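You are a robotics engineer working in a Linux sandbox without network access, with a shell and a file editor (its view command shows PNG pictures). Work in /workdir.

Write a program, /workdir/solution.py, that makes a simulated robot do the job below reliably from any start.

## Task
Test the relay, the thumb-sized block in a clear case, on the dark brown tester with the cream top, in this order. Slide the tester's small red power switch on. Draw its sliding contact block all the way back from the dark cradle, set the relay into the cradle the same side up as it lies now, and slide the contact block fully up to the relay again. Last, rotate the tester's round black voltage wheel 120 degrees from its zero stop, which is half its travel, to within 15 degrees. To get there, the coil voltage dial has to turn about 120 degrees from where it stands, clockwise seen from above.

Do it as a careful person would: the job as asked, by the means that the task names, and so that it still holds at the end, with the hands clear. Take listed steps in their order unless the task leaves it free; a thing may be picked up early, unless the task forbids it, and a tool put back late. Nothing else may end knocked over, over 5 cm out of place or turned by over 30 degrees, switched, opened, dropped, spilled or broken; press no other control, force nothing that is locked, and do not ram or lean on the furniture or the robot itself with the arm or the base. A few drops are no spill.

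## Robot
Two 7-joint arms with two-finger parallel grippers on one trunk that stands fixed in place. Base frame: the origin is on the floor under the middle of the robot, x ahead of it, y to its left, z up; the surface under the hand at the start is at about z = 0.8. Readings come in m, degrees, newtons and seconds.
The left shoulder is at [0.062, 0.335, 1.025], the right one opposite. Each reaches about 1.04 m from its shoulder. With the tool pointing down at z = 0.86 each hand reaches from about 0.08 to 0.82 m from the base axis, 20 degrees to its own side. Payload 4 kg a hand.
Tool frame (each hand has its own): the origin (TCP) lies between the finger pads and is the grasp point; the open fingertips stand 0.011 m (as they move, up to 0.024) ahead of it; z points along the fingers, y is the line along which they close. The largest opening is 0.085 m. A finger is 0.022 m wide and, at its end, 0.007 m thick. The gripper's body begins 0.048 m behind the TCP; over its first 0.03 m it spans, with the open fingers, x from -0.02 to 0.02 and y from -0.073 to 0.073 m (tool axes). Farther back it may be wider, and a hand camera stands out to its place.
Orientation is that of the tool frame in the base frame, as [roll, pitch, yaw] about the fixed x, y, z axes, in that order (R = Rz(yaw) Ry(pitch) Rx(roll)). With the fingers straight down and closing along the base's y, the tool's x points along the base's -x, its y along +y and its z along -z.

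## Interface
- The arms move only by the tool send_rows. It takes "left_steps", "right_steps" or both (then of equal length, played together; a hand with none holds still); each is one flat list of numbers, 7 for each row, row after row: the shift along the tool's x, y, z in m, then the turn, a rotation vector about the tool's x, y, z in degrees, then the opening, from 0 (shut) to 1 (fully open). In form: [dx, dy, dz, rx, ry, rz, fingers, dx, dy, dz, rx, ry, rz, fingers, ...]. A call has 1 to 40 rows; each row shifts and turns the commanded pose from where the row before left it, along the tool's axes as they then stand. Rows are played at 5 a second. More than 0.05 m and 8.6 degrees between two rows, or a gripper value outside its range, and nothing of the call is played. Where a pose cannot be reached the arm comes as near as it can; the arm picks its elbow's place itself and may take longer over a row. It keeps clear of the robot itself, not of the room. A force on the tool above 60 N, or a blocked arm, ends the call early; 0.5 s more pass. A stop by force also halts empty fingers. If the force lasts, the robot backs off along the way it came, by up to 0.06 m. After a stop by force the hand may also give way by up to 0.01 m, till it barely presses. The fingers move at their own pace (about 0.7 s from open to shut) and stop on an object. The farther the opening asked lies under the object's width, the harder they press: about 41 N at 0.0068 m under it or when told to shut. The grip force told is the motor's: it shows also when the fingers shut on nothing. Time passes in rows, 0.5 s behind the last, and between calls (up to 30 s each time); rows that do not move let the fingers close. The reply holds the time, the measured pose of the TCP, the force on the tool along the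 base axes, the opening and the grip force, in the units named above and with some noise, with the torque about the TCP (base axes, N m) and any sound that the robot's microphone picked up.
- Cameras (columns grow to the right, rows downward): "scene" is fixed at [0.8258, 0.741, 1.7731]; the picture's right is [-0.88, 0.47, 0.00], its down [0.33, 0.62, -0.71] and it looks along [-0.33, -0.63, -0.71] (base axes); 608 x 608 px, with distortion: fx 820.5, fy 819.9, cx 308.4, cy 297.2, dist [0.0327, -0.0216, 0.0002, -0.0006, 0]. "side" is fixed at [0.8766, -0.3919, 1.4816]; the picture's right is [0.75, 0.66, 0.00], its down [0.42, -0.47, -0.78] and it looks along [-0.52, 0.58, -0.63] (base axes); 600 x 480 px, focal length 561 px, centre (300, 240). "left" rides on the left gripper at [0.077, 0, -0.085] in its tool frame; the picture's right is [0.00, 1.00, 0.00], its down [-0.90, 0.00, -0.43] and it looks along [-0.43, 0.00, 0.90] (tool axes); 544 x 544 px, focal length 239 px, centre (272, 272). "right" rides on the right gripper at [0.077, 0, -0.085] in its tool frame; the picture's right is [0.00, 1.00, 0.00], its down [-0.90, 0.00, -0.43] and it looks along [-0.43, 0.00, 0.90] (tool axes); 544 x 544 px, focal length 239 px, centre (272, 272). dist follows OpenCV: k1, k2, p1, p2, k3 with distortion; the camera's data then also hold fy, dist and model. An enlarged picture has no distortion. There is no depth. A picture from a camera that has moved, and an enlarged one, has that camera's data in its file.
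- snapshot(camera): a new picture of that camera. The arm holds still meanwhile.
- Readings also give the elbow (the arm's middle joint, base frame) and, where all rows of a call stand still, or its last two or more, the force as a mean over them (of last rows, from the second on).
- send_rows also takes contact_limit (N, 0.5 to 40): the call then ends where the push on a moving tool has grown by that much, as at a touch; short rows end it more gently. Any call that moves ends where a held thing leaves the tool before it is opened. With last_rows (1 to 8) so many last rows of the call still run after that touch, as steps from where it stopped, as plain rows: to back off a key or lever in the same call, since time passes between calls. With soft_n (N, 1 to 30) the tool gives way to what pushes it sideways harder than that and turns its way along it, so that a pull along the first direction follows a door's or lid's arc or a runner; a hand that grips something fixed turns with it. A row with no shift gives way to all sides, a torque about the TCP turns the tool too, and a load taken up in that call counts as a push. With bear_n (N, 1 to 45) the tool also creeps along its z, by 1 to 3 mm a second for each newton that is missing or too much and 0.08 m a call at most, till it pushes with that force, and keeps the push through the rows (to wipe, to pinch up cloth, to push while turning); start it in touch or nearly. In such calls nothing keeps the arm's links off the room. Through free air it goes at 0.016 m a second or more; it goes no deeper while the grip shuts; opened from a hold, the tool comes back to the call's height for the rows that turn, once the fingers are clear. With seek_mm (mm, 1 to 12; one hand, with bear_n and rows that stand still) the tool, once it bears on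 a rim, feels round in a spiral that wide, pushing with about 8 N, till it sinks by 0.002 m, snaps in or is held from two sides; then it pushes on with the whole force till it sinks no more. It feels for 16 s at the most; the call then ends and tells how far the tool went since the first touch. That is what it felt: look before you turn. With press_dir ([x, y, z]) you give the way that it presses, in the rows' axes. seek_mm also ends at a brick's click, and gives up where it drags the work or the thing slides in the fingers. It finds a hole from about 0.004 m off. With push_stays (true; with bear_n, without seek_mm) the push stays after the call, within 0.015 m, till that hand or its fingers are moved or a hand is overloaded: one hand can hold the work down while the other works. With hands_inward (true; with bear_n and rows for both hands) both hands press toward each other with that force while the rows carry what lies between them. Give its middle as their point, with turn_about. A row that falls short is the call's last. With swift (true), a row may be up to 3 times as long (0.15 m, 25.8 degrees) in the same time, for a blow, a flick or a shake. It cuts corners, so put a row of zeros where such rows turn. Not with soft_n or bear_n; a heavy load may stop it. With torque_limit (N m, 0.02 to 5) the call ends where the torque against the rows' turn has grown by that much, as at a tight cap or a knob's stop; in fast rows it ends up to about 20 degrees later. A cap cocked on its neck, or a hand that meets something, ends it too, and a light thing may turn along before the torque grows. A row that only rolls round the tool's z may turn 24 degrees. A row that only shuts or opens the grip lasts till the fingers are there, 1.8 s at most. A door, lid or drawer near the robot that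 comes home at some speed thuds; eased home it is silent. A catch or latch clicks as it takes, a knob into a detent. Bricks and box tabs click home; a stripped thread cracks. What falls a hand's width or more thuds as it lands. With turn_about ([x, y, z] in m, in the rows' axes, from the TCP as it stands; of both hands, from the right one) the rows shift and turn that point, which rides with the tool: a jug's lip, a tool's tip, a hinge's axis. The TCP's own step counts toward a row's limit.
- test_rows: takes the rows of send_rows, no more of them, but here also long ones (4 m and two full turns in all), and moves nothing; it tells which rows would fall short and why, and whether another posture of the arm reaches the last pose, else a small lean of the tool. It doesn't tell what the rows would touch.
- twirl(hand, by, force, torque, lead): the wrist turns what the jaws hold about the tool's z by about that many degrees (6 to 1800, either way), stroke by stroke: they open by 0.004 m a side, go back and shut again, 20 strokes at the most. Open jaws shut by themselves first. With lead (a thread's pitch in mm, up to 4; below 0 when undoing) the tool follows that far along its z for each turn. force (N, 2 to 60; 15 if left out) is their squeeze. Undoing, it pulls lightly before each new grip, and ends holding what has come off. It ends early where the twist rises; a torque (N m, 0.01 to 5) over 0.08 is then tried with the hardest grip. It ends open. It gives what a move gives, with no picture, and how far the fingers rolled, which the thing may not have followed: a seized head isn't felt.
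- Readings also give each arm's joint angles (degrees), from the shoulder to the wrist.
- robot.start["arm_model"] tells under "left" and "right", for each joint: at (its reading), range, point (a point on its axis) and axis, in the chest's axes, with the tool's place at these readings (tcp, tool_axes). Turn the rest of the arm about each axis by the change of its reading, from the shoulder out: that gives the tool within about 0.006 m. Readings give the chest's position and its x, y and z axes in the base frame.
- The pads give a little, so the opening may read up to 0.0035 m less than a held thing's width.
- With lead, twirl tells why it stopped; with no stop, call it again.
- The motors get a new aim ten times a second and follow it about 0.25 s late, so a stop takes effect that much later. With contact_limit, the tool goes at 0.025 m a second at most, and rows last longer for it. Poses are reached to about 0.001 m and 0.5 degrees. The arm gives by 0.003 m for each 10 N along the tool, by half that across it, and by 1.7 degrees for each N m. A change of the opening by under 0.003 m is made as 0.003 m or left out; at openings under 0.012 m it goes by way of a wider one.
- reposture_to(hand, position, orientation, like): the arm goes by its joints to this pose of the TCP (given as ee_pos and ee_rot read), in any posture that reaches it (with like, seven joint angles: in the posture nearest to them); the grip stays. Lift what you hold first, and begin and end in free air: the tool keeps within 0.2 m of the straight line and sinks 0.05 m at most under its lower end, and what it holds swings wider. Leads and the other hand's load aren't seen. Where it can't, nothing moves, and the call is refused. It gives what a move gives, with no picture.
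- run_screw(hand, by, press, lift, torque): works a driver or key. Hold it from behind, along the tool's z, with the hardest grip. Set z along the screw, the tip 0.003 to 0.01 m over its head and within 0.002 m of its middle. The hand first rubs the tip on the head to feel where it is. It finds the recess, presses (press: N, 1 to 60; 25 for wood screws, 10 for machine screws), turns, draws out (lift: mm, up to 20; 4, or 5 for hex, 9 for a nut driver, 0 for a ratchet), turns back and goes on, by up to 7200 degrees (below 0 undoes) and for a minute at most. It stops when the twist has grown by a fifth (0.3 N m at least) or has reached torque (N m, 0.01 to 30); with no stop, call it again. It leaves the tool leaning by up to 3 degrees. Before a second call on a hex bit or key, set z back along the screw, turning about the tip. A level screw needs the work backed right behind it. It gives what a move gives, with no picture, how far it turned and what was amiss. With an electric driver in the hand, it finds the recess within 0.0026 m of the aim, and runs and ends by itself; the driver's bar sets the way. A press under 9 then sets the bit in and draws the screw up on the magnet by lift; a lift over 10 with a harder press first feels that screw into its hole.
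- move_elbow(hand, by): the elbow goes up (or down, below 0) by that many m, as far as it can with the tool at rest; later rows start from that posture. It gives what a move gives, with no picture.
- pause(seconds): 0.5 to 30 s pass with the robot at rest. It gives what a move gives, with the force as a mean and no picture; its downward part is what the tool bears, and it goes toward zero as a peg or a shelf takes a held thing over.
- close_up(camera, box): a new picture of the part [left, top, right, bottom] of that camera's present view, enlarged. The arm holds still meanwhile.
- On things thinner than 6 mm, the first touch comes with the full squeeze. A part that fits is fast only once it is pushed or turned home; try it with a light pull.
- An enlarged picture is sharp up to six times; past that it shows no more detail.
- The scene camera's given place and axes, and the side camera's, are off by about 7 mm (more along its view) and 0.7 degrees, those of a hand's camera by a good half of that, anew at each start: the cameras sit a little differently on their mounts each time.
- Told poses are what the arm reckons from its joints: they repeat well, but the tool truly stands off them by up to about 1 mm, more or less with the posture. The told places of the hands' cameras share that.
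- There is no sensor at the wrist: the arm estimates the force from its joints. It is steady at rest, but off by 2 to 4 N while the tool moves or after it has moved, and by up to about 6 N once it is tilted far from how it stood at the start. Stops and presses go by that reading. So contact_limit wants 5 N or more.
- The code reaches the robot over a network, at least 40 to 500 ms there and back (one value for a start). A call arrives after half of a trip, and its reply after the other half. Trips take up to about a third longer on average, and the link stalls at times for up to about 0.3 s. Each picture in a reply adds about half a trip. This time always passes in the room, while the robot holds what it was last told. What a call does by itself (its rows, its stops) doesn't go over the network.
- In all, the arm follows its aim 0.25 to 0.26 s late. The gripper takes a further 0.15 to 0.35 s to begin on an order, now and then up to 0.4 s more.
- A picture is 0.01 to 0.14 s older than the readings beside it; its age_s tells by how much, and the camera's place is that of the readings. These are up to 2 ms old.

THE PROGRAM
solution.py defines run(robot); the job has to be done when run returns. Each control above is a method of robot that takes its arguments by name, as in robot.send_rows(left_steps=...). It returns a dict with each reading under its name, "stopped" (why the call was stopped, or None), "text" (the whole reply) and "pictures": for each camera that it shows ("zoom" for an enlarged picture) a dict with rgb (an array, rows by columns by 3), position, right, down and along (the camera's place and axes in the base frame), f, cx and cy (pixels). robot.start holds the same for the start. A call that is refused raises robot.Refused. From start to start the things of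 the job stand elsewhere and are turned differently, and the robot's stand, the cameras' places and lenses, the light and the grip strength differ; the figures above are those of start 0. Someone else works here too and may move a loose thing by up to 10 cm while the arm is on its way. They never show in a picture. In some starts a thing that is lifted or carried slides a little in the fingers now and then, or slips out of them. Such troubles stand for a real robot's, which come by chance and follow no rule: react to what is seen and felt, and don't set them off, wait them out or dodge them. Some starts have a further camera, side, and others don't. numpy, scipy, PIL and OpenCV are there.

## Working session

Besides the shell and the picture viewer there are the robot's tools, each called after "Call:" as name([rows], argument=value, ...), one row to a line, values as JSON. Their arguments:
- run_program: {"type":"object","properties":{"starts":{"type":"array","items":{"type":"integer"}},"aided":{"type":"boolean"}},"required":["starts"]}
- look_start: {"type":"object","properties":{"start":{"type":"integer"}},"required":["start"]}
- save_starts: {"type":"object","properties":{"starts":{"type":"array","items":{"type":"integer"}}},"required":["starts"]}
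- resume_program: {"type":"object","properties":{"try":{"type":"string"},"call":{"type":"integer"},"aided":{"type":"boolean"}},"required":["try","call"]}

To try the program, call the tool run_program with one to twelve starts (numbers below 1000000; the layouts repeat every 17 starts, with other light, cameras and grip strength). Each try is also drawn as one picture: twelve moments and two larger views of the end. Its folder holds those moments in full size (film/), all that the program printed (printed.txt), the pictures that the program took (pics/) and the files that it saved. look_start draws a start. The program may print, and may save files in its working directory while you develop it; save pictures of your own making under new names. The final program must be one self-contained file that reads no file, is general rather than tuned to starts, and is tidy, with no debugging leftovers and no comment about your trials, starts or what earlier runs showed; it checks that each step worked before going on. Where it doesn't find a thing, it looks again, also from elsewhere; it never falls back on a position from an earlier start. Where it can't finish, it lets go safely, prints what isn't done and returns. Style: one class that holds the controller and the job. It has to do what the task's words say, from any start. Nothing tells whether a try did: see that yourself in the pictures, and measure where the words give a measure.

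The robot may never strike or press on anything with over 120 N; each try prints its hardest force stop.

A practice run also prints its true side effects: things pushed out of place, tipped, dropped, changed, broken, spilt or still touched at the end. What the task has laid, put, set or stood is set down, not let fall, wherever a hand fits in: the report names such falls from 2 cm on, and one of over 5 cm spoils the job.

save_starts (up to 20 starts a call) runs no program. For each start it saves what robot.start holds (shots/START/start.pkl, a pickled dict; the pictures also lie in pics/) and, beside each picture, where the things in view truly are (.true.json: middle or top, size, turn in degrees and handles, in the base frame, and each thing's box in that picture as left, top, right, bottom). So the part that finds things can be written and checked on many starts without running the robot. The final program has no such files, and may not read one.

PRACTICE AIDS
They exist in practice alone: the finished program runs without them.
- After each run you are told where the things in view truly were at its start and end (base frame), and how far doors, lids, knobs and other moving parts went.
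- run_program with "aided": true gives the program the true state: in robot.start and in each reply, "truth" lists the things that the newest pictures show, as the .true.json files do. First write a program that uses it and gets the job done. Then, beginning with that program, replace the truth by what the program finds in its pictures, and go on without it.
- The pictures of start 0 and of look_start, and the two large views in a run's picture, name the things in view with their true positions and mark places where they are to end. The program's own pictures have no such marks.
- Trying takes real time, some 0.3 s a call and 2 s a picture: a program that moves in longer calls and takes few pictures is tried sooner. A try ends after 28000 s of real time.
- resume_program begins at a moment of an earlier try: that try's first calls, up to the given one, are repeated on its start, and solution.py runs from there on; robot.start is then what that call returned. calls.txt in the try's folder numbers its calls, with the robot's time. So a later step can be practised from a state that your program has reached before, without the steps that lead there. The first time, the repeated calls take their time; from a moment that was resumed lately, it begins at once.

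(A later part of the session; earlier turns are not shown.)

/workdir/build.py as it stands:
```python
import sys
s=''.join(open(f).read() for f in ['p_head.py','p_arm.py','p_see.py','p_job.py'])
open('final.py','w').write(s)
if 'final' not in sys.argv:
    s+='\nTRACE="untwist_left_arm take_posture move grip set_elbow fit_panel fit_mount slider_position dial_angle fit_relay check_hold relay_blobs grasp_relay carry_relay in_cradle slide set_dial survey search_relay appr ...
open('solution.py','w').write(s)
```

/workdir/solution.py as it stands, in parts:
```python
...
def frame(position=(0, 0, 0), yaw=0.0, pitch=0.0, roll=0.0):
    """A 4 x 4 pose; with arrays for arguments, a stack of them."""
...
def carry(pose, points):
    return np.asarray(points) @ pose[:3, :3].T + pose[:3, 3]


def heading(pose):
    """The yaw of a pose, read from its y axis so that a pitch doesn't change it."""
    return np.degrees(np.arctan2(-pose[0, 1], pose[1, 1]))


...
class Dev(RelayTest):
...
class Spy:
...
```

```bash
cd /workdir && for s in 111 105 109; do grep -B1 -A14 "take_posture" runs/016_start$s/trace.txt | cut -c1-230; echo; done
```

```text
 move ([0.3999 0.1771 0.9541], 100) {'rest': '0'} -> True  | t75 [399.4 177.0 954.5 y100.0 p0.1] F[0.2, -0.3, 1.1] w0.0853 g0 el[0.14 0.25 1.43] q[ 46  15  27 108  -8  58  64]  
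 take_posture ([0.3997 0.1771 0.9542], 100, [  5.93  15.1  -30.   108.5   15.04  58.    30.24])  -> None  | t79 [399.7 177.2 954.0 y99.9 p0.3] F[-0.1, -0.6, 0.6] w0.0853 g0 el[0.19 0.35 1.43] q[ -4  19 -36 106  13  59  42]  
 move ([0.3999 0.1771 0.8612], None) {'rest': '0'} -> True  | t80 [399.8 176.7 860.9 y99.9 p-0.1] F[0.5, -1.8, -0.6] w0.0853 g0 el[0.25 0.33 1.4 ] q[  1  28 -31 115  21  43  36]  
 set_elbow (1.15)  -> None  | t84 [400.1 176.7 861.3 y99.9 p-0.3] F[-0.3, -0.9, 0.3] w0.0853 g0 el[0.43 0.49 1.15] q[ -22   74 -101  114   71   93  -15]  
 move ([0.3739 0.1241 0.8611], 99.92)  -> True  | t85 [373.6 123.6 861.5 y99.9 p-0.2] F[0.6, -1.5, -1.1] w0.0853 g0 el[0.45 0.43 1.16] q[ -13   72 -100  114   70   91  -23]  
 move ([0.348  0.0713 0.8611], 99.94)  -> True  | t87 [348.2 71.0 862.1 y99.9 p-0.2] F[0.6, 2.0, 0.2] w0.0853 g0 el[0.46 0.37 1.17] q[ -4  71 -98 112  70  90 -30]  
 move ([0.3221 0.0184 0.8611], 99.96)  -> True  | t88 [321.9 18.1 861.5 y99.9 p-0.2] F[-0.1, 0.6, -1.4] w0.0853 g0 el[0.45 0.3  1.17] q[  6  70 -95 108  70  89 -34]  
 move ([ 0.2962 -0.0344  0.8611], 99.98)  -> True  | t90 [296.8 -34.7 861.7 y99.9 p-0.1] F[1.8, 0.2, 1.6] w0.0853 g0 el[0.44 0.24 1.17] q[ 14  70 -93 103  70  88 -37]  
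 move ([ 0.2703 -0.0873  0.8612], 100)  -> True  | t92 [270.7 -87.8 861.5 y99.9 p-0.1] F[-1.0, -0.4, -0.7] w0.0853 g0 el[0.43 0.19 1.17] q[ 23  70 -91  96  70  89 -39]  
 fit_relay (pic17, [269.7 -83.9 801.2 y-0.0 p-0.0], (22, 22, 0, 180, 0, 0))  -> (0.7858736, [266.0 -73.1 801.2 y101.2 p-0.0])  cpu0.6
 fit_relay (pic17, [269.7 -83.9 801.2 y-180.0 p-0.0], (22, 22, 0, 180, 0, 0))  -> (0.49994633, [267.7 -80.7 801.2 y102.5 p-0.0])  cpu0.6
 move ([ 0.2667 -0.0765  0.8612], 101.2)  -> True  | t95 [267.0 -76.7 861.6 y101.4 p-0.0] F[-0.3, 0.4, 1.0] w0.0853 g0 el[0.43 0.19 1.18] q[ 22  70 -91  98  70  88 -42]  
 fit_relay (pic18, [266.0 -73.1 801.2 y-0.0 p-0.0], (22, 22, 0, 180, 0, 0))  -> (0.8184757, [266.3 -73.0 801.2 y101.2 p-0.0])  cpu0.6
 fit_relay (pic18, [266.0 -73.1 801.2 y-180.0 p-0.0], (22, 22, 0, 180, 0, 0))  -> (0.51083356, [267.8 -80.6 801.2 y102.9 p-0.0])  cpu0.7
approach_relay ()  -> None  
 move ([ 0.267  -0.0764  0.8548], 101.2) {'rest': '4'} -> True  | t98 [266.8 -76.2 854.9 y101.4 p0.1] F[-0.1, 1.3, 0.6] w0.0449 g0 el[0.43 0.19 1.17] q[ 22  70 -90  99  70  87 -42]  

 move ([0.5106 0.055  0.9537], 100.6) {'rest': '0'} -> True  | t63 [510.4 54.6 953.3 y100.5 p0.3] F[2.5, -0.2, -0.7] w0.0852 g0 el[0.25 0.19 1.37] q[38 34 10 77 -6 70 53]  
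 take_posture ([0.5105 0.0548 0.9536], 100.6, [  9.25  33.8  -30.    77.3   10.3   69.5   28.5 ])  -> None  | t66 [510.9 54.6 953.4 y100.5 p-0.1] F[0.8, 0.5, -1.3] w0.0852 g0 el[0.3  0.27 1.36] q[ 16  37 -26  76  16  71  36]  
 move ([0.5106 0.055  0.8606], None) {'rest': '0'} -> True  | t67 [510.4 55.6 861.2 y100.5 p-0.1] F[1.4, -1.5, 2.9] w0.0852 g0 el[0.33 0.25 1.34] q[ 17  42 -24  84  19  58  33]  
 move ([ 0.5128 -0.0035  0.8608], 100.5)  -> True  | t68 [512.6 -3.5 860.7 y100.6 p0.2] F[1.7, 0.4, -0.3] w0.0852 g0 el[0.34 0.21 1.32] q[ 24  46 -23  76  19  62  29]  
 set_elbow (1.15)  -> None  | t71 [512.5 -3.3 860.4 y100.6 p0.2] F[0.7, 0.3, 0.9] w0.0852 g0 el[0.46 0.31 1.15] q[  5  74 -88  75  74  93  -1]  
 move ([ 0.515  -0.0622  0.8607], 100.5)  -> True  | t73 [514.9 -62.1 860.5 y100.6 p0.2] F[0.1, 1.0, 1.4] w0.0852 g0 el[0.46 0.24 1.14] q[ 14  75 -88  65  76  94   0]  
 move ([ 0.5173 -0.1209  0.8607], 100.6)  -> True  | t74 [517.5 -120.6 860.5 y100.5 p0.2] F[-0.2, -0.7, 0.3] w0.0852 g0 el[0.44 0.18 1.14] q[ 23  75 -84  52  75  95   5]  
 move ([ 0.5195 -0.1796  0.8606], 100.6)  -> True  | t75 [519.7 -179.4 860.7 y100.6 p-0.0] F[1.0, -1.9, 0.1] w0.0852 g0 el[0.4  0.11 1.13] q[ 34  77 -83  34  77  97  12]  
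 fit_relay (pic17, [518.9 -176.2 800.6 y-0.0 p-0.0], (22, 22, 0, 180, 0, 0))  -> (0.81477916, [513.5 -175.7 800.6 y100.0 p-0.0])  cpu0.7
 fit_relay (pic17, [518.9 -176.2 800.6 y-180.0 p-0.0], (22, 22, 0, 180, 0, 0))  -> (0.55254865, [514.7 -183.2 800.6 y100.6 p-0.0])  cpu0.6
approach_relay ()  -> None  
 move ([ 0.5141 -0.1791  0.8542], 100) {'rest': '4'} -> True  | t78 [514.0 -179.3 854.3 y100.1 p0.1] F[0.9, -0.9, 0.0] w0.0444 g0 el[0.41 0.11 1.12] q[ 34  77 -83  36  77  96  10]  
 move ([ 0.5141 -0.1791  0.8302]) {'step': '0.004', 'contact_limit': '8'} -> True  | t81 [513.7 -179.2 829.9 y100.1 p0.1] F[0.7, -1.3, 1.9] w0.0444 g0 el[0.41 0.12 1.11] q[ 33  79 -84  38  79  94   9]  
 grip (0.0184)  -> 0.0264  | t82 [513.8 -179.2 830.2 y100.1 p0.1] F[1.0, -1.6, 2.3] w0.0264 g24 el[0.41 0.12 1.11] q[ 33  79 -84  38  79  95   9]  
grasp_relay ()  -> True  
 move ([ 0.5138 -0.1791  0.8502], 100.1)  -> True  | t84 [514.0 -179.5 850.2 y100.1 p0.1] F[1.1, 0.0, -1.0] w0.0264 g24 el[0.41 0.11 1.12] q[ 33  78 -84  36  78  96  10]  

 move ([0.4498 0.1287 0.9529], 166.2) {'rest': '0'} -> True  | t68 [449.9 128.8 953.0 y166.5 p-0.3] F[1.4, 1.8, 1.1] w0.0846 g0 el[0.19 0.23 1.41] q[41 23 20 97 -9 62 -5]  
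 take_posture ([0.4498 0.1287 0.9529], 166.3, [  6.35  22.9  -30.    96.7   11.2   61.6  -34.9 ])  -> None  | t71 [449.7 129.2 953.0 y166.2 p0.1] F[0.0, 2.2, -0.3] w0.0846 g0 el[0.25 0.32 1.4 ] q[  3  27 -35  95  17  64 -29]  
 move ([0.4498 0.1287 0.86  ], None) {'rest': '0'} -> True  | t73 [449.9 128.1 860.1 y166.2 p0.2] F[-0.2, 1.8, 1.0] w0.0850 g0 el[0.29 0.31 1.37] q[  7  34 -30 102  22  49 -33]  
 move ([0.432  0.1009 0.86  ], 166.2)  -> True  | t74 [432.1 100.6 860.0 y166.2 p-0.3] F[0.5, 3.3, 0.6] w0.0846 g0 el[0.29 0.29 1.38] q[ 12  34 -30 103  22  48 -38]  
 set_elbow (1.15)  -> None  | t78 [432.0 100.8 859.7 y166.4 p-0.4] F[0.6, 2.4, 0.3] w0.0846 g0 el[0.45 0.41 1.16] q[-10  72 -95 103  72  91 -80]  
 move ([0.4141 0.0732 0.86  ], 166.2)  -> True  | t79 [414.6 73.1 860.0 y166.4 p-0.0] F[0.7, 3.2, -0.6] w0.0846 g0 el[0.46 0.39 1.16] q[ -6  72 -95 102  72  91 -83]  
 fit_relay (pic13, [417.5 72.4 800.0 y-0.0 p-0.0], (22, 22, 0, 180, 0, 0))  -> (0.7164913, [413.4 63.9 800.0 y-14.4 p-0.0])  cpu0.6
 fit_relay (pic13, [417.5 72.4 800.0 y-180.0 p-0.0], (22, 22, 0, 180, 0, 0))  -> (0.42787588, [406.6 65.7 800.0 y-14.2 p-0.0])  cpu0.6
 move ([0.41   0.0648 0.86  ], 165.7)  -> True  | t82 [410.1 64.9 859.7 y165.9 p-0.0] F[0.4, 3.5, -0.3] w0.0846 g0 el[0.46 0.38 1.16] q[ -5  72 -94 102  72  90 -84]  
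 fit_relay (pic14, [413.4 63.9 800.0 y-0.0 p-0.0], (22, 22, 0, 180, 0, 0))  -> (0.6911251, [413.9 63.9 800.0 y-14.4 p-0.0])  cpu0.7
 fit_relay (pic14, [413.4 63.9 800.0 y-180.0 p-0.0], (22, 22, 0, 180, 0, 0))  -> (0.4560003, [407.1 65.7 800.0 y-14.4 p-0.0])  cpu0.7
approach_relay ()  -> None  
 move ([0.4105 0.0647 0.8536], 165.7) {'rest': '4'} -> True  | t86 [411.1 65.2 853.4 y165.9 p-0.0] F[-0.5, 2.5, 1.8] w0.0449 g0 el[0.46 0.38 1.16] q[ -5  72 -94 102  72  90 -84]  
 move ([0.4105 0.0647 0.8296]) {'step': '0.004', 'contact_limit': '8'} -> True  | t88 [410.5 64.7 829.1 y165.9 p-0.0] F[0.5, 1.7, 2.4] w0.0449 g0 el[0.46 0.38 1.14] q[ -5  75 -92 104  75  88 -85]  
 grip (0.0184)  -> 0.0265  | t90 [410.6 64.6 829.3 y165.9 p-0.0] F[0.5, 1.8, 2.3] w0.0265 g26 el[0.46 0.38 1.14] q[ -5  75 -92 104  75  88 -85]  
grasp_relay ()  -> True  
```

```bash
cd /workdir && cat > e6.py <<'E'


class Dev3(Dev):
    fooled = False
    def __init__(self, robot):
        Dev.__init__(self, robot)
        self.cameras = [c for c in self.cameras if c != "side"]
    def search_relay(self):
        pose = Dev.search_relay(self)
        if not self.fooled:
            self.fooled = True
            rs = np.random.RandomState(int(abs(self.robot.start["left_ee_pos"][0]) * 1e4))
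            for _ in range(100):
                a = rs.uniform(0, 6.283); d = .1 * np.array([np.cos(a), np.sin(a), 0])
                x, y, _z = carry(inv(self.tester), pose[:3, 3] + d)
                if -.36 < x < -.16 and -.22 < y < .05: break
            pose = frame(pose[:3, 3] + d, heading(pose) + rs.uniform(-40, 40))
            print("fooled by", d)
        return pose
def run(robot):
    spy = Spy(robot); d = spy.dev = Dev3(spy)
    try: d.run()
    finally: pickle.dump(d.log, open("log.pkl", "wb"))
E
python3 build.py && cat e6.py >> solution.py
```

```text
(no output)
```

Call:
run_program(starts=[120,122,127,128,129,132])

```text
start 120: the program ran to its end; ended at 155 s after 100 calls; force stops 0; side effects: none; picture: runs/017_start120/film.png
truly, at the start (base frame, m): relay tester power switch middle [0.564, 0.088, 0.845], slid to 0.0 (shut 0.0, open 0.012); contact block middle [0.617, 0.128, 0.855], slid to 0.0195 (shut 0.0, open 0.02); clear relay middle [0.294, 0.049, 0.81], turned 170.0 degrees; relay cradle top [0.588, 0.128, 0.841], turned -90.0 degrees; coil voltage dial middle [0.584, 0.032, 0.846], turned to 0.0 degrees (shut 0.0, open 240.0); test socket lid middle [0.613, -0.244, 0.853], turned to -0.0 degrees (shut 0.0, open 105.0); chip tester test key middle [0.568, -0.238, 0.84], slid to -0.0 (shut 0.0, open 0.002); chip tester power switch middle [0.567, -0.306, 0.845], slid to 0.0 (shut 0.0, open 0.012); spare memory chip middle [0.55, -0.118, 0.806], turned -98.0 degrees; spare memory chip middle [0.576, -0.118, 0.806], turned -82.0 degrees; spare memory chip middle [0.524, -0.118, 0.806], turned -90.0 degrees; chip tester middle [0.595, -0.28, 0.828], turned -90.0 degrees; chip tray middle [0.55, -0.09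, 0.805], turned -90.0 degrees; window EPROM middle [0.55, -0.068, 0.806], turned -89.0 degrees; window EPROM middle [0.577, -0.068, 0.806], turned -94.0 degrees; window EPROM middle [0.523, -0.068, 0.806], turned -94.0 degrees
truly, at the end (base frame, m): relay tester power switch middle [0.564, 0.076, 0.845], slid to 0.012 (shut 0.0, open 0.012); contact block middle [0.617, 0.128, 0.855], slid to 0.0194 (shut 0.0, open 0.02); clear relay middle [0.585, 0.128, 0.851], turned -90.0 degrees; relay cradle top [0.588, 0.128, 0.841], turned -90.0 degrees; coil voltage dial middle [0.584, 0.032, 0.846], turned to 119.9 degrees (shut 0.0, open 240.0); sprung relay contacts middle [0.608, 0.127, 0.852], slid to 0.0018 (shut 0.0, open 0.004); relay tester middle [0.594, 0.08, 0.822], turned -90.0 degrees; window EPROM middle [0.577, -0.068, 0.806], turned -94.0 degrees; window EPROM middle [0.55, -0.068, 0.806], turned -89.0 degrees; window EPROM middle [0.523, -0.068, 0.806], turned -94.0 degrees; chip tray middle [0.55, -0.09, 0.805], turned -90.0 degrees; spare memory chip middle [0.576, -0.118, 0.806], turned -82.0 degrees; spare memory chip middle [0.55, -0.118, 0.806], turned -98.0 degrees; UV eraser start key middle [0.807, -0.058, 0.874], slid to -0.0 (shut 0.0, open 0.002); spare memory chip middle [0.524, -0.118, 0.806], turned -90.0 degrees; red scrap tray middle [0.85, 0.145, 0.813], turned -90.0 degrees
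truly, parts that move: relay tester power switch slides from 0 (shut) to 12 (open) mm: 0 at the start, 0 to 12 on the way, 12 at the end; contact block slides from 0 (shut) to 20 (open) mm: 19.5 at the start, -0 to 19.5 on the way, 19.4 at the end; coil voltage dial turns from 0 (shut) to 240 (open) degrees: 0 at the start, 0 to 119.9 on the way, 119.9 at the end; test socket lid turns from 0 (shut) to 105 (open) degrees: -0 at the start, -0 to -0 on the way, -0 at the end; chip tester test key slides from 0 (shut) to 2 (open) mm: -0 at the start, -0 to -0 on the way, -0 at the end; chip tester power switch slides from 0 (shut) to 12 (open) mm: 0 at the start, 0 to 0 on the way, 0 at the end; UV eraser power switch slides from 0 (shut) to 12 (open) mm: 0 at the start, 0 to 0 on the way, 0 at the end; sprung relay contacts slides from 0 (shut) to 4 (open) mm: -0 at the start, -0 to 1.9 on the way, 1.8 at the end
fooled by [ 0.0795 -0.0606  0.    ]
The relay is in the tester, the power is on and the dial is set.

start 122: the program ran to its end; ended at 105 s after 53 calls; force stops 0; side effects: none; picture: runs/017_start122/film.png
truly, at the start (base frame, m): relay tester power switch middle [0.619, 0.108, 0.845], slid to 0.0 (shut 0.0, open 0.012); contact block middle [0.628, 0.173, 0.855], slid to 0.0195 (shut 0.0, open 0.02); clear relay middle [0.514, -0.176, 0.81], turned 10.0 degrees; relay cradle top [0.608, 0.153, 0.841], turned -45.0 degrees; coil voltage dial middle [0.673, 0.082, 0.846], turned to 0.0 degrees (shut 0.0, open 240.0); sprung relay contacts middle [0.621, 0.165, 0.852], slid to -0.0 (shut 0.0, open 0.004); sponge middle [0.424, 0.495, 0.836]; relay tester middle [0.646, 0.123, 0.822], turned -45.0 degrees; lab beaker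 middle [0.332, 0.615, 0.867], turned -45.0 degrees; rinse bowl middle [0.551, 0.644, 0.85], turned -45.0 degrees; red scrap tray middle [0.781, 0.35, 0.813], turned -45.0 degrees
truly, at the end (base frame, m): relay tester power switch middle [0.628, 0.099, 0.845], slid to 0.012 (shut 0.0, open 0.012); contact block middle [0.642, 0.187, 0.855], slid to -0.0 (shut 0.0, open 0.02); clear relay middle [0.514, -0.176, 0.81], turned 10.0 degrees; relay cradle top [0.608, 0.153, 0.841], turned -45.0 degrees; coil voltage dial middle [0.673, 0.082, 0.846], turned to 0.0 degrees (shut 0.0, open 240.0); sprung relay contacts middle [0.635, 0.179, 0.852], slid to -0.0 (shut 0.0, open 0.004); relay tester middle [0.646, 0.123, 0.822], turned -45.0 degrees; window EPROM middle [0.701, -0.032, 0.806], turned -49.0 degrees; window EPROM middle [0.72, -0.012, 0.806], turned -44.0 degrees; window EPROM middle [0.739, 0.007, 0.806], turned -48.0 degrees; chip tray middle [0.735, -0.028, 0.805], turned -45.0 degrees; spare memory chip middle [0.737, -0.066, 0.806], turned -45.0 degrees; spare memory chip middle [0.755, -0.048, 0.806], turned -53.0 degrees; spare memory chip middle [0.774, -0.029, 0.806], turned -37.0 degrees; chip tester test key middle [0.853, -0.12, 0.84], slid to -0.0 (shut 0.0, open 0.002); UV eraser start key middle [0.894, 0.176, 0.874], slid to -0.0 (shut 0.0, open 0.002)
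truly, parts that move: relay tester power switch slides from 0 (shut) to 12 (open) mm: 0 at the start, 0 to 12 on the way, 12 at the end; contact block slides from 0 (shut) to 20 (open) mm: 19.5 at the start, -0 to 19.5 on the way, -0 at the end; coil voltage dial turns from 0 (shut) to 240 (open) degrees: 0 at the start, 0 to 0 on the way, 0 at the end; sprung relay contacts slides from 0 (shut) to 4 (open) mm: -0 at the start, -0 to -0 on the way, -0 at the end; UV eraser start key slides from 0 (shut) to 2 (open) mm: -0 at the start, -0 to -0 on the way, -0 at the end; UV eraser power switch slides from 0 (shut) to 12 (open) mm: 0 at the start, 0 to 0 on the way, 0 at the end; eraser drawer slides from 0 (shut) to 100 (open) mm: 0 at the start, 0 to 0 on the way, 0 at the end; chip tester test key slides from 0 (shut) to 2 (open) mm: -0 at the start, -0 to -0 on the way, -0 at the end
fooled by [ 0.0878 -0.0479  0.    ]
Stopped: the left hand doesn't reach [ 0.588 -0.212  0.86 ]. Not done: setting the relay into the cradle, sliding the block up, turning the dial, the last check.

start 127: the program ran to its end; ended at 162 s after 102 calls; force stops 0; side effects: none; picture: runs/017_start127/film.png
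truly, at the start (base frame, m): relay tester power switch middle [0.564, 0.088, 0.845], slid to 0.0 (shut 0.0, open 0.012); contact block middle [0.617, 0.128, 0.855], slid to 0.0195 (shut 0.0, open 0.02); clear relay middle [0.255, -0.021, 0.81], turned -39.0 degrees; relay cradle top [0.588, 0.128, 0.841], turned -90.0 degrees; coil voltage dial middle [0.584, 0.032, 0.846], turned to 0.0 degrees (shut 0.0, open 240.0); window EPROM middle [0.523, -0.068, 0.806], turned -94.0 degrees; spare memory chip middle [0.524, -0.118, 0.806], turned -90.0 degrees; window EPROM middle [0.55, -0.068, 0.806], turned -89.0 degrees; spare memory chip middle [0.55, -0.118, 0.806], turned -98.0 degrees; chip tray middle [0.55, -0.09, 0.805], turned -90.0 degrees; window EPROM middle [0.577, -0.068, 0.806], turned -94.0 degrees; spare memory chip middle [0.576, -0.118, 0.806], turned -82.0 degrees; chip tester test key middle [0.568, -0.238, 0.84], slid to -0.0 (shut 0.0, open 0.002); test socket lid middle [0.613, -0.244, 0.853], turned to -0.0 degrees (shut 0.0, open 105.0); relay tester middle [0.594, 0.08, 0.822], turned -90.0 degrees; sprung relay contacts middle [0.606, 0.127, 0.852], slid to -0.0 (shut 0.0, open 0.004)
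truly, at the end (base frame, m): relay tester power switch middle [0.564, 0.076, 0.845], slid to 0.012 (shut 0.0, open 0.012); contact block middle [0.617, 0.128, 0.855], slid to 0.0194 (shut 0.0, open 0.02); clear relay middle [0.585, 0.127, 0.851], turned -90.0 degrees; relay cradle top [0.588, 0.128, 0.841], turned -90.0 degrees; coil voltage dial middle [0.584, 0.032, 0.846], turned to 121.6 degrees (shut 0.0, open 240.0); sprung relay contacts middle [0.608, 0.127, 0.852], slid to 0.0018 (shut 0.0, open 0.004); relay tester middle [0.594, 0.08, 0.822], turned -90.0 degrees; window EPROM middle [0.577, -0.068, 0.806], turned -94.0 degrees; window EPROM middle [0.55, -0.068, 0.806], turned -89.0 degrees; window EPROM middle [0.523, -0.068, 0.806], turned -94.0 degrees; chip tray middle [0.55, -0.09, 0.805], turned -90.0 degrees; spare memory chip middle [0.576, -0.118, 0.806], turned -82.0 degrees; spare memory chip middle [0.55, -0.118, 0.806], turned -98.0 degrees; spare memory chip middle [0.524, -0.118, 0.806], turned -90.0 degrees; UV eraser start key middle [0.807, -0.058, 0.874], slid to -0.0 (shut 0.0, open 0.002); red scrap tray middle [0.85, 0.145, 0.813], turned -90.0 degrees
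truly, parts that move: relay tester power switch slides from 0 (shut) to 12 (open) mm: 0 at the start, 0 to 12 on the way, 12 at the end; contact block slides from 0 (shut) to 20 (open) mm: 19.5 at the start, -0 to 19.5 on the way, 19.4 at the end; coil voltage dial turns from 0 (shut) to 240 (open) degrees: 0 at the start, 0 to 121.6 on the way, 121.6 at the end; chip tester test key slides from 0 (shut) to 2 (open) mm: -0 at the start, -0 to -0 on the way, -0 at the end; test socket lid turns from 0 (shut) to 105 (open) degrees: -0 at the start, -0 to -0 on the way, -0 at the end; sprung relay contacts slides from 0 (shut) to 4 (open) mm: -0 at the start, -0 to 1.9 on the way, 1.8 at the end; UV eraser start key slides from 0 (shut) to 2 (open) mm: -0 at the start, -0 to -0 on the way, -0 at the end; UV eraser power switch slides from 0 (shut) to 12 (open) mm: 0 at the start, 0 to 0 on the way, 0 at the end
fooled by [ 0.0998 -0.0061  0.    ]
The relay is in the tester, the power is on and the dial is set.

start 128: the program ran to its end; ended at 161 s after 110 calls; force stops 0; side effects: none; picture: runs/017_start128/film.png
truly, at the start (base frame, m): relay tester power switch middle [0.514, 0.138, 0.845], slid to 0.0 (shut 0.0, open 0.012); contact block middle [0.567, 0.178, 0.855], slid to 0.0195 (shut 0.0, open 0.02); clear relay middle [0.266, -0.072, 0.81], turned 11.0 degrees; relay cradle top [0.538, 0.178, 0.841], turned -90.0 degrees; coil voltage dial middle [0.534, 0.082, 0.846], turned to 0.0 degrees (shut 0.0, open 240.0); test socket lid middle [0.563, -0.194, 0.853], turned to -0.0 degrees (shut 0.0, open 105.0); chip tester test key middle [0.518, -0.188, 0.84], slid to -0.0 (shut 0.0, open 0.002); spare memory chip middle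 [0.526, -0.068, 0.806], turned -82.0 degrees; spare memory chip middle [0.5, -0.068, 0.806], turned -98.0 degrees; spare memory chip middle [0.474, -0.068, 0.806], turned -90.0 degrees; window EPROM middle [0.527, -0.018, 0.806], turned -94.0 degrees; chip tray middle [0.5, -0.04, 0.805], turned -90.0 degrees; window EPROM middle [0.5, -0.018, 0.806], turned -89.0 degrees; chip tester power switch middle [0.517, -0.256, 0.845], slid to 0.0 (shut 0.0, open 0.012); window EPROM middle [0.473, -0.018, 0.806], turned -94.0 degrees; chip tester middle [0.545, -0.23, 0.828], turned -90.0 degrees
truly, at the end (base frame, m): relay tester power switch middle [0.514, 0.126, 0.845], slid to 0.012 (shut 0.0, open 0.012); contact block middle [0.567, 0.178, 0.855], slid to 0.0194 (shut 0.0, open 0.02); clear relay middle [0.535, 0.178, 0.851], turned -90.0 degrees; relay cradle top [0.538, 0.178, 0.841], turned -90.0 degrees; coil voltage dial middle [0.534, 0.082, 0.846], turned to 120.0 degrees (shut 0.0, open 240.0); sprung relay contacts middle [0.558, 0.177, 0.852], slid to 0.0018 (shut 0.0, open 0.004); relay tester middle [0.544, 0.13, 0.822], turned -90.0 degrees; window EPROM middle [0.527, -0.018, 0.806], turned -94.0 degrees; window EPROM middle [0.5, -0.018, 0.806], turned -89.0 degrees; window EPROM middle [0.473, -0.018, 0.806], turned -94.0 degrees; chip tray middle [0.5, -0.04, 0.805], turned -90.0 degrees; spare memory chip middle [0.526, -0.068, 0.806], turned -82.0 degrees; spare memory chip middle [0.5, -0.068, 0.806], turned -98.0 degrees; UV eraser start key middle [0.757, -0.008, 0.874], slid to -0.0 (shut 0.0, open 0.002); spare memory chip middle [0.474, -0.068, 0.806], turned -90.0 degrees; red scrap tray middle [0.8, 0.195, 0.813], turned -90.0 degrees
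truly, parts that move: relay tester power switch slides from 0 (shut) to 12 (open) mm: 0 at the start, 0 to 12 on the way, 12 at the end; contact block slides from 0 (shut) to 20 (open) mm: 19.5 at the start, -0 to 19.5 on the way, 19.4 at the end; coil voltage dial turns from 0 (shut) to 240 (open) degrees: 0 at the start, 0 to 120 on the way, 120 at the end; test socket lid turns from 0 (shut) to 105 (open) degrees: -0 at the start, -0 to -0 on the way, -0 at the end; chip tester test key slides from 0 (shut) to 2 (open) mm: -0 at the start, -0 to -0 on the way, -0 at the end; chip tester power switch slides from 0 (shut) to 12 (open) mm: 0 at the start, 0 to 0 on the way, 0 at the end; UV eraser power switch slides from 0 (shut) to 12 (open) mm: 0 at the start, 0 to 0 on the way, 0 at the end; sprung relay contacts slides from 0 (shut) to 4 (open) mm: -0 at the start, -0 to 1.9 on the way, 1.8 at the end
fooled by [0.094  0.0342 0.    ]
The relay is in the tester, the power is on and the dial is set.

start 129: the program ran to its end; ended at 209 s after 138 calls; force stops 0; side effects: none; picture: runs/017_start129/film.png
truly, at the start (base frame, m): relay tester power switch middle [0.564, 0.138, 0.845], slid to 0.0 (shut 0.0, open 0.012); contact block middle [0.617, 0.178, 0.855], slid to 0.0195 (shut 0.0, open 0.02); clear relay middle [0.445, -0.103, 0.81], turned -51.0 degrees; relay cradle top [0.588, 0.178, 0.841], turned -90.0 degrees; coil voltage dial middle [0.584, 0.082, 0.846], turned to 0.0 degrees (shut 0.0, open 240.0); test socket lid middle [0.613, -0.194, 0.853], turned to -0.0 degrees (shut 0.0, open 105.0); chip tester test key middle [0.568, -0.188, 0.84], slid to -0.0 (shut 0.0, open 0.002); chip tester power switch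 middle [0.567, -0.256, 0.845], slid to 0.0 (shut 0.0, open 0.012); chip tester middle [0.595, -0.23, 0.828], turned -90.0 degrees; spare memory chip middle [0.524, -0.068, 0.806], turned -90.0 degrees; spare memory chip middle [0.55, -0.068, 0.806], turned -98.0 degrees; spare memory chip middle [0.576, -0.068, 0.806], turned -82.0 degrees; chip tray middle [0.55, -0.04, 0.805], turned -90.0 degrees; window EPROM middle [0.523, -0.018, 0.806], turned -94.0 degrees; window EPROM middle [0.55, -0.018, 0.806], turned -89.0 degrees; window EPROM middle [0.577, -0.018, 0.806], turned -94.0 degrees
truly, at the end (base frame, m): relay tester power switch middle [0.564, 0.126, 0.845], slid to 0.012 (shut 0.0, open 0.012); contact block middle [0.616, 0.178, 0.855], slid to 0.0194 (shut 0.0, open 0.02); clear relay middle [0.585, 0.178, 0.851], turned -90.0 degrees; relay cradle top [0.588, 0.178, 0.841], turned -90.0 degrees; coil voltage dial middle [0.584, 0.082, 0.846], turned to 119.9 degrees (shut 0.0, open 240.0); sprung relay contacts middle [0.607, 0.177, 0.852], slid to 0.0018 (shut 0.0, open 0.004); relay tester middle [0.594, 0.13, 0.822], turned -90.0 degrees; window EPROM middle [0.577, -0.018, 0.806], turned -94.0 degrees; window EPROM middle [0.55, -0.018, 0.806], turned -89.0 degrees; window EPROM middle [0.523, -0.018, 0.806], turned -94.0 degrees; chip tray middle [0.55, -0.04, 0.805], turned -90.0 degrees; spare memory chip middle [0.576, -0.068, 0.806], turned -82.0 degrees; spare memory chip middle [0.55, -0.068, 0.806], turned -98.0 degrees; spare memory chip middle [0.524, -0.068, 0.806], turned -90.0 degrees; red scrap tray middle [0.85, 0.195, 0.813], turned -90.0 degrees; relay tester cord middle [0.874, 0.106, 0.816]
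truly, parts that move: relay tester power switch slides from 0 (shut) to 12 (open) mm: 0 at the start, 0 to 12 on the way, 12 at the end; contact block slides from 0 (shut) to 20 (open) mm: 19.5 at the start, -0 to 19.5 on the way, 19.4 at the end; coil voltage dial turns from 0 (shut) to 240 (open) degrees: 0 at the start, 0 to 119.9 on the way, 119.9 at the end; test socket lid turns from 0 (shut) to 105 (open) degrees: -0 at the start, -0 to -0 on the way, -0 at the end; chip tester test key slides from 0 (shut) to 2 (open) mm: -0 at the start, -0 to -0 on the way, -0 at the end; chip tester power switch slides from 0 (shut) to 12 (open) mm: 0 at the start, 0 to 0 on the way, 0 at the end; sprung relay contacts slides from 0 (shut) to 4 (open) mm: -0 at the start, -0 to 1.9 on the way, 1.8 at the end; UV eraser start key slides from 0 (shut) to 2 (open) mm: -0 at the start, -0 to -0 on the way, -0 at the end
fooled by [-0.0994  0.0109  0.    ]
The relay is in the tester, the power is on and the dial is set.

start 132: the program ran to its end; ended at 192 s after 122 calls; force stops 0; side effects: none; picture: runs/017_start132/film.png
truly, at the start (base frame, m): relay tester power switch middle [0.564, 0.088, 0.845], slid to 0.0 (shut 0.0, open 0.012); contact block middle [0.617, 0.128, 0.855], slid to 0.0195 (shut 0.0, open 0.02); clear relay middle [0.33, -0.135, 0.81], turned 154.0 degrees; relay cradle top [0.588, 0.128, 0.841], turned -90.0 degrees; coil voltage dial middle [0.584, 0.032, 0.846], turned to 0.0 degrees (shut 0.0, open 240.0); test socket lid middle [0.613, -0.244, 0.853], turned to -0.0 degrees (shut 0.0, open 105.0); chip tester test key middle [0.568, -0.238, 0.84], slid to -0.0 (shut 0.0, open 0.002); chip tester power switch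 middle [0.567, -0.306, 0.845], slid to 0.0 (shut 0.0, open 0.012); spare memory chip middle [0.576, -0.118, 0.806], turned -82.0 degrees; spare memory chip middle [0.55, -0.118, 0.806], turned -98.0 degrees; chip tester middle [0.595, -0.28, 0.828], turned -90.0 degrees; spare memory chip middle [0.524, -0.118, 0.806], turned -90.0 degrees; window EPROM middle [0.577, -0.068, 0.806], turned -94.0 degrees; chip tray middle [0.55, -0.09, 0.805], turned -90.0 degrees; window EPROM middle [0.55, -0.068, 0.806], turned -89.0 degrees; UV eraser power switch middle [0.806, -0.106, 0.879], slid to 0.0 (shut 0.0, open 0.012)
truly, at the end (base frame, m): relay tester power switch middle [0.564, 0.076, 0.845], slid to 0.012 (shut 0.0, open 0.012); contact block middle [0.617, 0.128, 0.855], slid to 0.0194 (shut 0.0, open 0.02); clear relay middle [0.585, 0.128, 0.851], turned -90.0 degrees; relay cradle top [0.588, 0.128, 0.841], turned -90.0 degrees; coil voltage dial middle [0.584, 0.032, 0.846], turned to 119.9 degrees (shut 0.0, open 240.0); sprung relay contacts middle [0.608, 0.127, 0.852], slid to 0.0018 (shut 0.0, open 0.004); relay tester middle [0.594, 0.08, 0.822], turned -90.0 degrees; window EPROM middle [0.577, -0.068, 0.806], turned -94.0 degrees; window EPROM middle [0.55, -0.068, 0.806], turned -89.0 degrees; window EPROM middle [0.523, -0.068, 0.806], turned -94.0 degrees; chip tray middle [0.55, -0.09, 0.805], turned -90.0 degrees; spare memory chip middle [0.576, -0.118, 0.806], turned -82.0 degrees; spare memory chip middle [0.55, -0.118, 0.806], turned -98.0 degrees; UV eraser start key middle [0.807, -0.058, 0.874], slid to -0.0 (shut 0.0, open 0.002); spare memory chip middle [0.524, -0.118, 0.806], turned -90.0 degrees; red scrap tray middle [0.85, 0.145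, 0.813], turned -90.0 degrees
truly, parts that move: relay tester power switch slides from 0 (shut) to 12 (open) mm: 0 at the start, 0 to 12 on the way, 12 at the end; contact block slides from 0 (shut) to 20 (open) mm: 19.5 at the start, -0 to 19.5 on the way, 19.4 at the end; coil voltage dial turns from 0 (shut) to 240 (open) degrees: 0 at the start, 0 to 119.9 on the way, 119.9 at the end; test socket lid turns from 0 (shut) to 105 (open) degrees: -0 at the start, -0 to -0 on the way, -0 at the end; chip tester test key slides from 0 (shut) to 2 (open) mm: -0 at the start, -0 to -0 on the way, -0 at the end; chip tester power switch slides from 0 (shut) to 12 (open) mm: 0 at the start, 0 to 0 on the way, 0 at the end; UV eraser power switch slides from 0 (shut) to 12 (open) mm: 0 at the start, 0 to 0 on the way, 0 at the end; UV eraser start key slides from 0 (shut) to 2 (open) mm: -0 at the start, -0 to -0 on the way, -0 at the end
fooled by [0.0999 0.0048 0.    ]
The relay is in the tester, the power is on and the dial is set.
```

```bash
cd /workdir && for s in 120 127 128 129 132; do echo $s $(grep -c "grasp_relay" runs/017_start$s/trace.txt) $(grep -c "search_relay" runs/017_start$s/trace.txt) $(grep -c " survey" runs/017_start$s/trace.txt); done; grep -E "search_relay|grasp_relay|check_hold|carry_relay|release|in_cradle|relay_blobs|fit_relay" runs/017_start129/trace.txt | cut -c1-175
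```

```text
120 1 1 5
127 1 1 5
128 1 1 5
129 1 2 6
132 2 1 5
  fit_relay (pic10, [568.0 177.9 841.2 y-0.0 p-0.0], (45, 30, 1, 180, 1, 1))  -> (0.22420606, [548.3 167.9 844.7 y88.9 p-15.0])  cpu2.5
  relay_blobs (pic11, [0.48   0.     0.8002], 0.4)  -> ([0.78   0.008  0.8002], [ 0.754  -0.032   0.8002], [ 0.654  -0.16    0.8002])  
  fit_relay (pic12, [780.0 8.0 800.2 y-0.0 p-0.0], (18, 18, 0, 180, 0, 0))  -> (0.1561054, [794.7 12.5 800.2 y-0.6 p-0.0])  cpu0.5
  fit_relay (pic13, [754.0 -32.0 800.2 y-0.0 p-0.0], (18, 18, 0, 180, 0, 0))  -> (0.18491502, [755.6 -41.6 800.2 y-90.0 p-0.0])  cpu0.5
  fit_relay (pic14, [654.0 -160.0 800.2 y-0.0 p-0.0], (18, 18, 0, 180, 0, 0))  -> (0.137342, [636.8 -159.5 800.2 y-0.7 p-0.0])  cpu0.5
  relay_blobs (pic15, [0.48   0.     0.8002], 0.4)  -> ([ 0.518  -0.002   0.8002], [0.78   0.002  0.8002], [ 0.57   -0.002   0.8002])  
  fit_relay (pic16, [518.0 -2.0 800.2 y-0.0 p-0.0], (18, 18, 0, 180, 0, 0))  -> (0.2896626, [529.4 1.9 800.2 y-0.0 p-0.0])  cpu0.5
  fit_relay (pic17, [780.0 2.0 800.2 y-0.0 p-0.0], (18, 18, 0, 180, 0, 0))  -> (0.1705712, [772.6 10.6 800.2 y-0.0 p-0.0])  cpu0.5
  fit_relay (pic18, [570.0 -2.0 800.2 y-0.0 p-0.0], (18, 18, 0, 180, 0, 0))  -> (0.19544527, [574.2 1.6 800.2 y-180.0 p-0.0])  cpu0.5
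  relay_blobs (pic19, [0.48   0.     0.8002], 0.4)  -> ([ 0.446  -0.098   0.8002], [ 0.528  -0.382   0.8002], [ 0.204  -0.062   0.8002])  
  fit_relay (pic20, [446.0 -98.0 800.2 y-0.0 p-0.0], (18, 18, 0, 180, 0, 0))  -> (0.6654415, [452.7 -96.1 800.2 y39.4 p-0.0])  cpu0.5
 search_relay ()  -> [452.7 -96.1 800.2 y39.4 p-0.0]  
 fit_relay (pic21, [353.3 -85.2 800.2 y-0.0 p-0.0], (22, 22, 0, 180, 0, 0))  -> (0.107062414, [342.2 -69.1 800.2 y-150.7 p-0.0])  cpu0.6
 fit_relay (pic21, [353.3 -85.2 800.2 y-180.0 p-0.0], (22, 22, 0, 180, 0, 0))  -> (0.10434558, [347.3 -66.2 800.2 y-149.4 p-0.0])  cpu0.7
 relay_blobs (pic22, [ 0.3513 -0.0881  0.8002], 0.2)  -> ([ 0.5293 -0.1621  0.8002], [ 0.2053 -0.1341  0.8002], [ 0.4353 -0.1141  0.8002])  
 fit_relay (pic23, [529.3 -162.1 800.2 y-0.0 p-0.0], (18, 18, 0, 180, 0, 0))  -> (0.14456075, [525.5 -168.0 800.2 y-0.0 p-0.0])  cpu0.5
 fit_relay (pic24, [205.3 -134.1 800.2 y-0.0 p-0.0], (18, 18, 0, 180, 0, 0))  -> (0.119591944, [203.7 -117.4 800.2 y-90.0 p-0.0])  cpu0.5
 fit_relay (pic25, [435.3 -114.1 800.2 y-0.0 p-0.0], (18, 18, 0, 180, 0, 0))  -> (0.3014969, [445.2 -103.1 800.2 y40.0 p-0.0])  cpu0.5
  fit_relay (pic27, [567.9 178.0 841.2 y-0.0 p-0.0], (45, 30, 1, 180, 1, 1))  -> (0.16543001, [604.4 163.0 838.7 y-175.7 p3.1])  cpu2.3
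  relay_blobs (pic28, [0.48   0.     0.8002], 0.4)  -> ([0.782  0.012  0.8002], [ 0.754  -0.032   0.8002], [ 0.654  -0.16    0.8002])  
  fit_relay (pic29, [782.0 12.0 800.2 y-0.0 p-0.0], (18, 18, 0, 180, 0, 0))  -> (0.15251997, [794.8 12.6 800.2 y-0.6 p-0.0])  cpu0.5
  fit_relay (pic30, [754.0 -32.0 800.2 y-0.0 p-0.0], (18, 18, 0, 180, 0, 0))  -> (0.17271802, [755.6 -41.8 800.2 y-90.0 p-0.0])  cpu0.4
  fit_relay (pic31, [654.0 -160.0 800.2 y-0.0 p-0.0], (18, 18, 0, 180, 0, 0))  -> (0.14002456, [636.9 -158.7 800.2 y-0.7 p-0.0])  cpu0.5
  relay_blobs (pic32, [0.48   0.     0.8002], 0.4)  -> ([ 0.578  -0.012   0.8002], [0.848  0.01   0.8002], [ 0.768  -0.03    0.8002])  
  fit_relay (pic33, [578.0 -12.0 800.2 y-0.0 p-0.0], (18, 18, 0, 180, 0, 0))  -> (0.21058647, [579.6 -6.4 800.2 y90.6 p-0.0])  cpu0.5
  fit_relay (pic34, [848.0 10.0 800.2 y-0.0 p-0.0], (18, 18, 0, 180, 0, 0))  -> (0.12204578, [861.3 10.6 800.2 y0.6 p-0.0])  cpu0.5
  fit_relay (pic35, [768.0 -30.0 800.2 y-0.0 p-0.0], (18, 18, 0, 180, 0, 0))  -> (0.16605356, [758.0 -40.0 800.2 y-91.9 p-0.0])  cpu0.4
  relay_blobs (pic36, [0.48   0.     0.8002], 0.4)  -> ([ 0.446  -0.098   0.8002], [ 0.528  -0.382   0.8002], [ 0.204  -0.062   0.8002])  
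  fit_relay (pic37, [446.0 -98.0 800.2 y-0.0 p-0.0], (18, 18, 0, 180, 0, 0))  -> (0.66785914, [452.7 -96.1 800.2 y39.4 p-0.0])  cpu0.4
 search_relay ()  -> [452.7 -96.1 800.2 y39.4 p-0.0]  
 fit_relay (pic38, [452.7 -96.1 800.2 y-0.0 p-0.0], (22, 22, 0, 180, 0, 0))  -> (0.75175506, [444.9 -102.9 800.2 y39.4 p-0.0])  cpu0.6
 fit_relay (pic38, [452.7 -96.1 800.2 y-180.0 p-0.0], (22, 22, 0, 180, 0, 0))  -> (0.49314767, [439.2 -107.6 800.2 y40.6 p-0.0])  cpu0.6
 fit_relay (pic39, [444.9 -102.9 800.2 y-0.0 p-0.0], (22, 22, 0, 180, 0, 0))  -> (0.7434898, [444.9 -102.6 800.2 y39.4 p-0.0])  cpu0.6
 fit_relay (pic39, [444.9 -102.9 800.2 y-180.0 p-0.0], (22, 22, 0, 180, 0, 0))  -> (0.48340622, [439.4 -107.4 800.2 y40.6 p-0.0])  cpu0.6
grasp_relay ()  -> True  
  fit_relay (pic40, [490.1 178.1 812.9 y-0.0 p-0.0], (16, 2.5, 14, 0, 30, 0))  -> (0.7491401, [490.1 178.3 819.7 y-0.0 p-0.1])  cpu0.3
 check_hold ()  -> True  | held [3.7 0.0 -29.9 y-0.0 p-0.1] 
  fit_relay (pic41, [490.2 178.3 841.6 y-0.0 p-0.2], (16, 2.5, 14, 0, 30, 0))  -> (0.7251241, [490.5 178.5 848.4 y-0.0 p-0.7])  cpu0.3
 check_hold ()  -> True  | held [4.1 0.0 -30.1 y-0.0 p-0.6] 
  fit_relay (pic42, [588.3 178.1 841.0 y-0.0 p-0.6], (16, 2.5, 14, 0, 30, 0))  -> (0.7311501, [588.1 178.4 847.7 y-0.0 p-0.0])  cpu0.3
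 check_hold ()  -> True  | held [3.9 0.0 -30.4 y-0.0 p-0.0] 
carry_relay ()  -> None  
release ()  -> None  
 fit_relay (pic43, [588.6 177.7 841.2 y-0.0 p-0.0], (22, 22, 1, 180, 1, 1))  -> (0.74538165, [586.6 177.7 841.7 y-0.0 p2.5])  cpu1.2
 fit_relay (pic43, [588.6 177.7 841.2 y-180.0 p-0.0], (22, 22, 0, 180, 0, 0))  -> (0.51806176, [580.7 177.7 841.2 y0.6 p-0.0])  cpu0.7
in_cradle ([586.6 177.7 841.7 y-0.0 p2.5])  -> True  
fit_relay (pic47, [586.6 177.7 841.2 y-0.0 p-0.0], (22, 22, 1, 180, 1, 1))  -> (0.77425647, [582.3 177.4 841.5 y0.1 p2.5])  cpu1.1
fit_relay (pic47, [586.6 177.7 841.2 y-180.0 p-0.0], (22, 22, 0, 180, 0, 0))  -> (0.511084, [576.3 177.8 841.2 y-0.0 p-0.0])  cpu0.6
in_cradle ([582.3 177.4 841.5 y0.1 p2.5])  -> True  
release ()  -> None  
```

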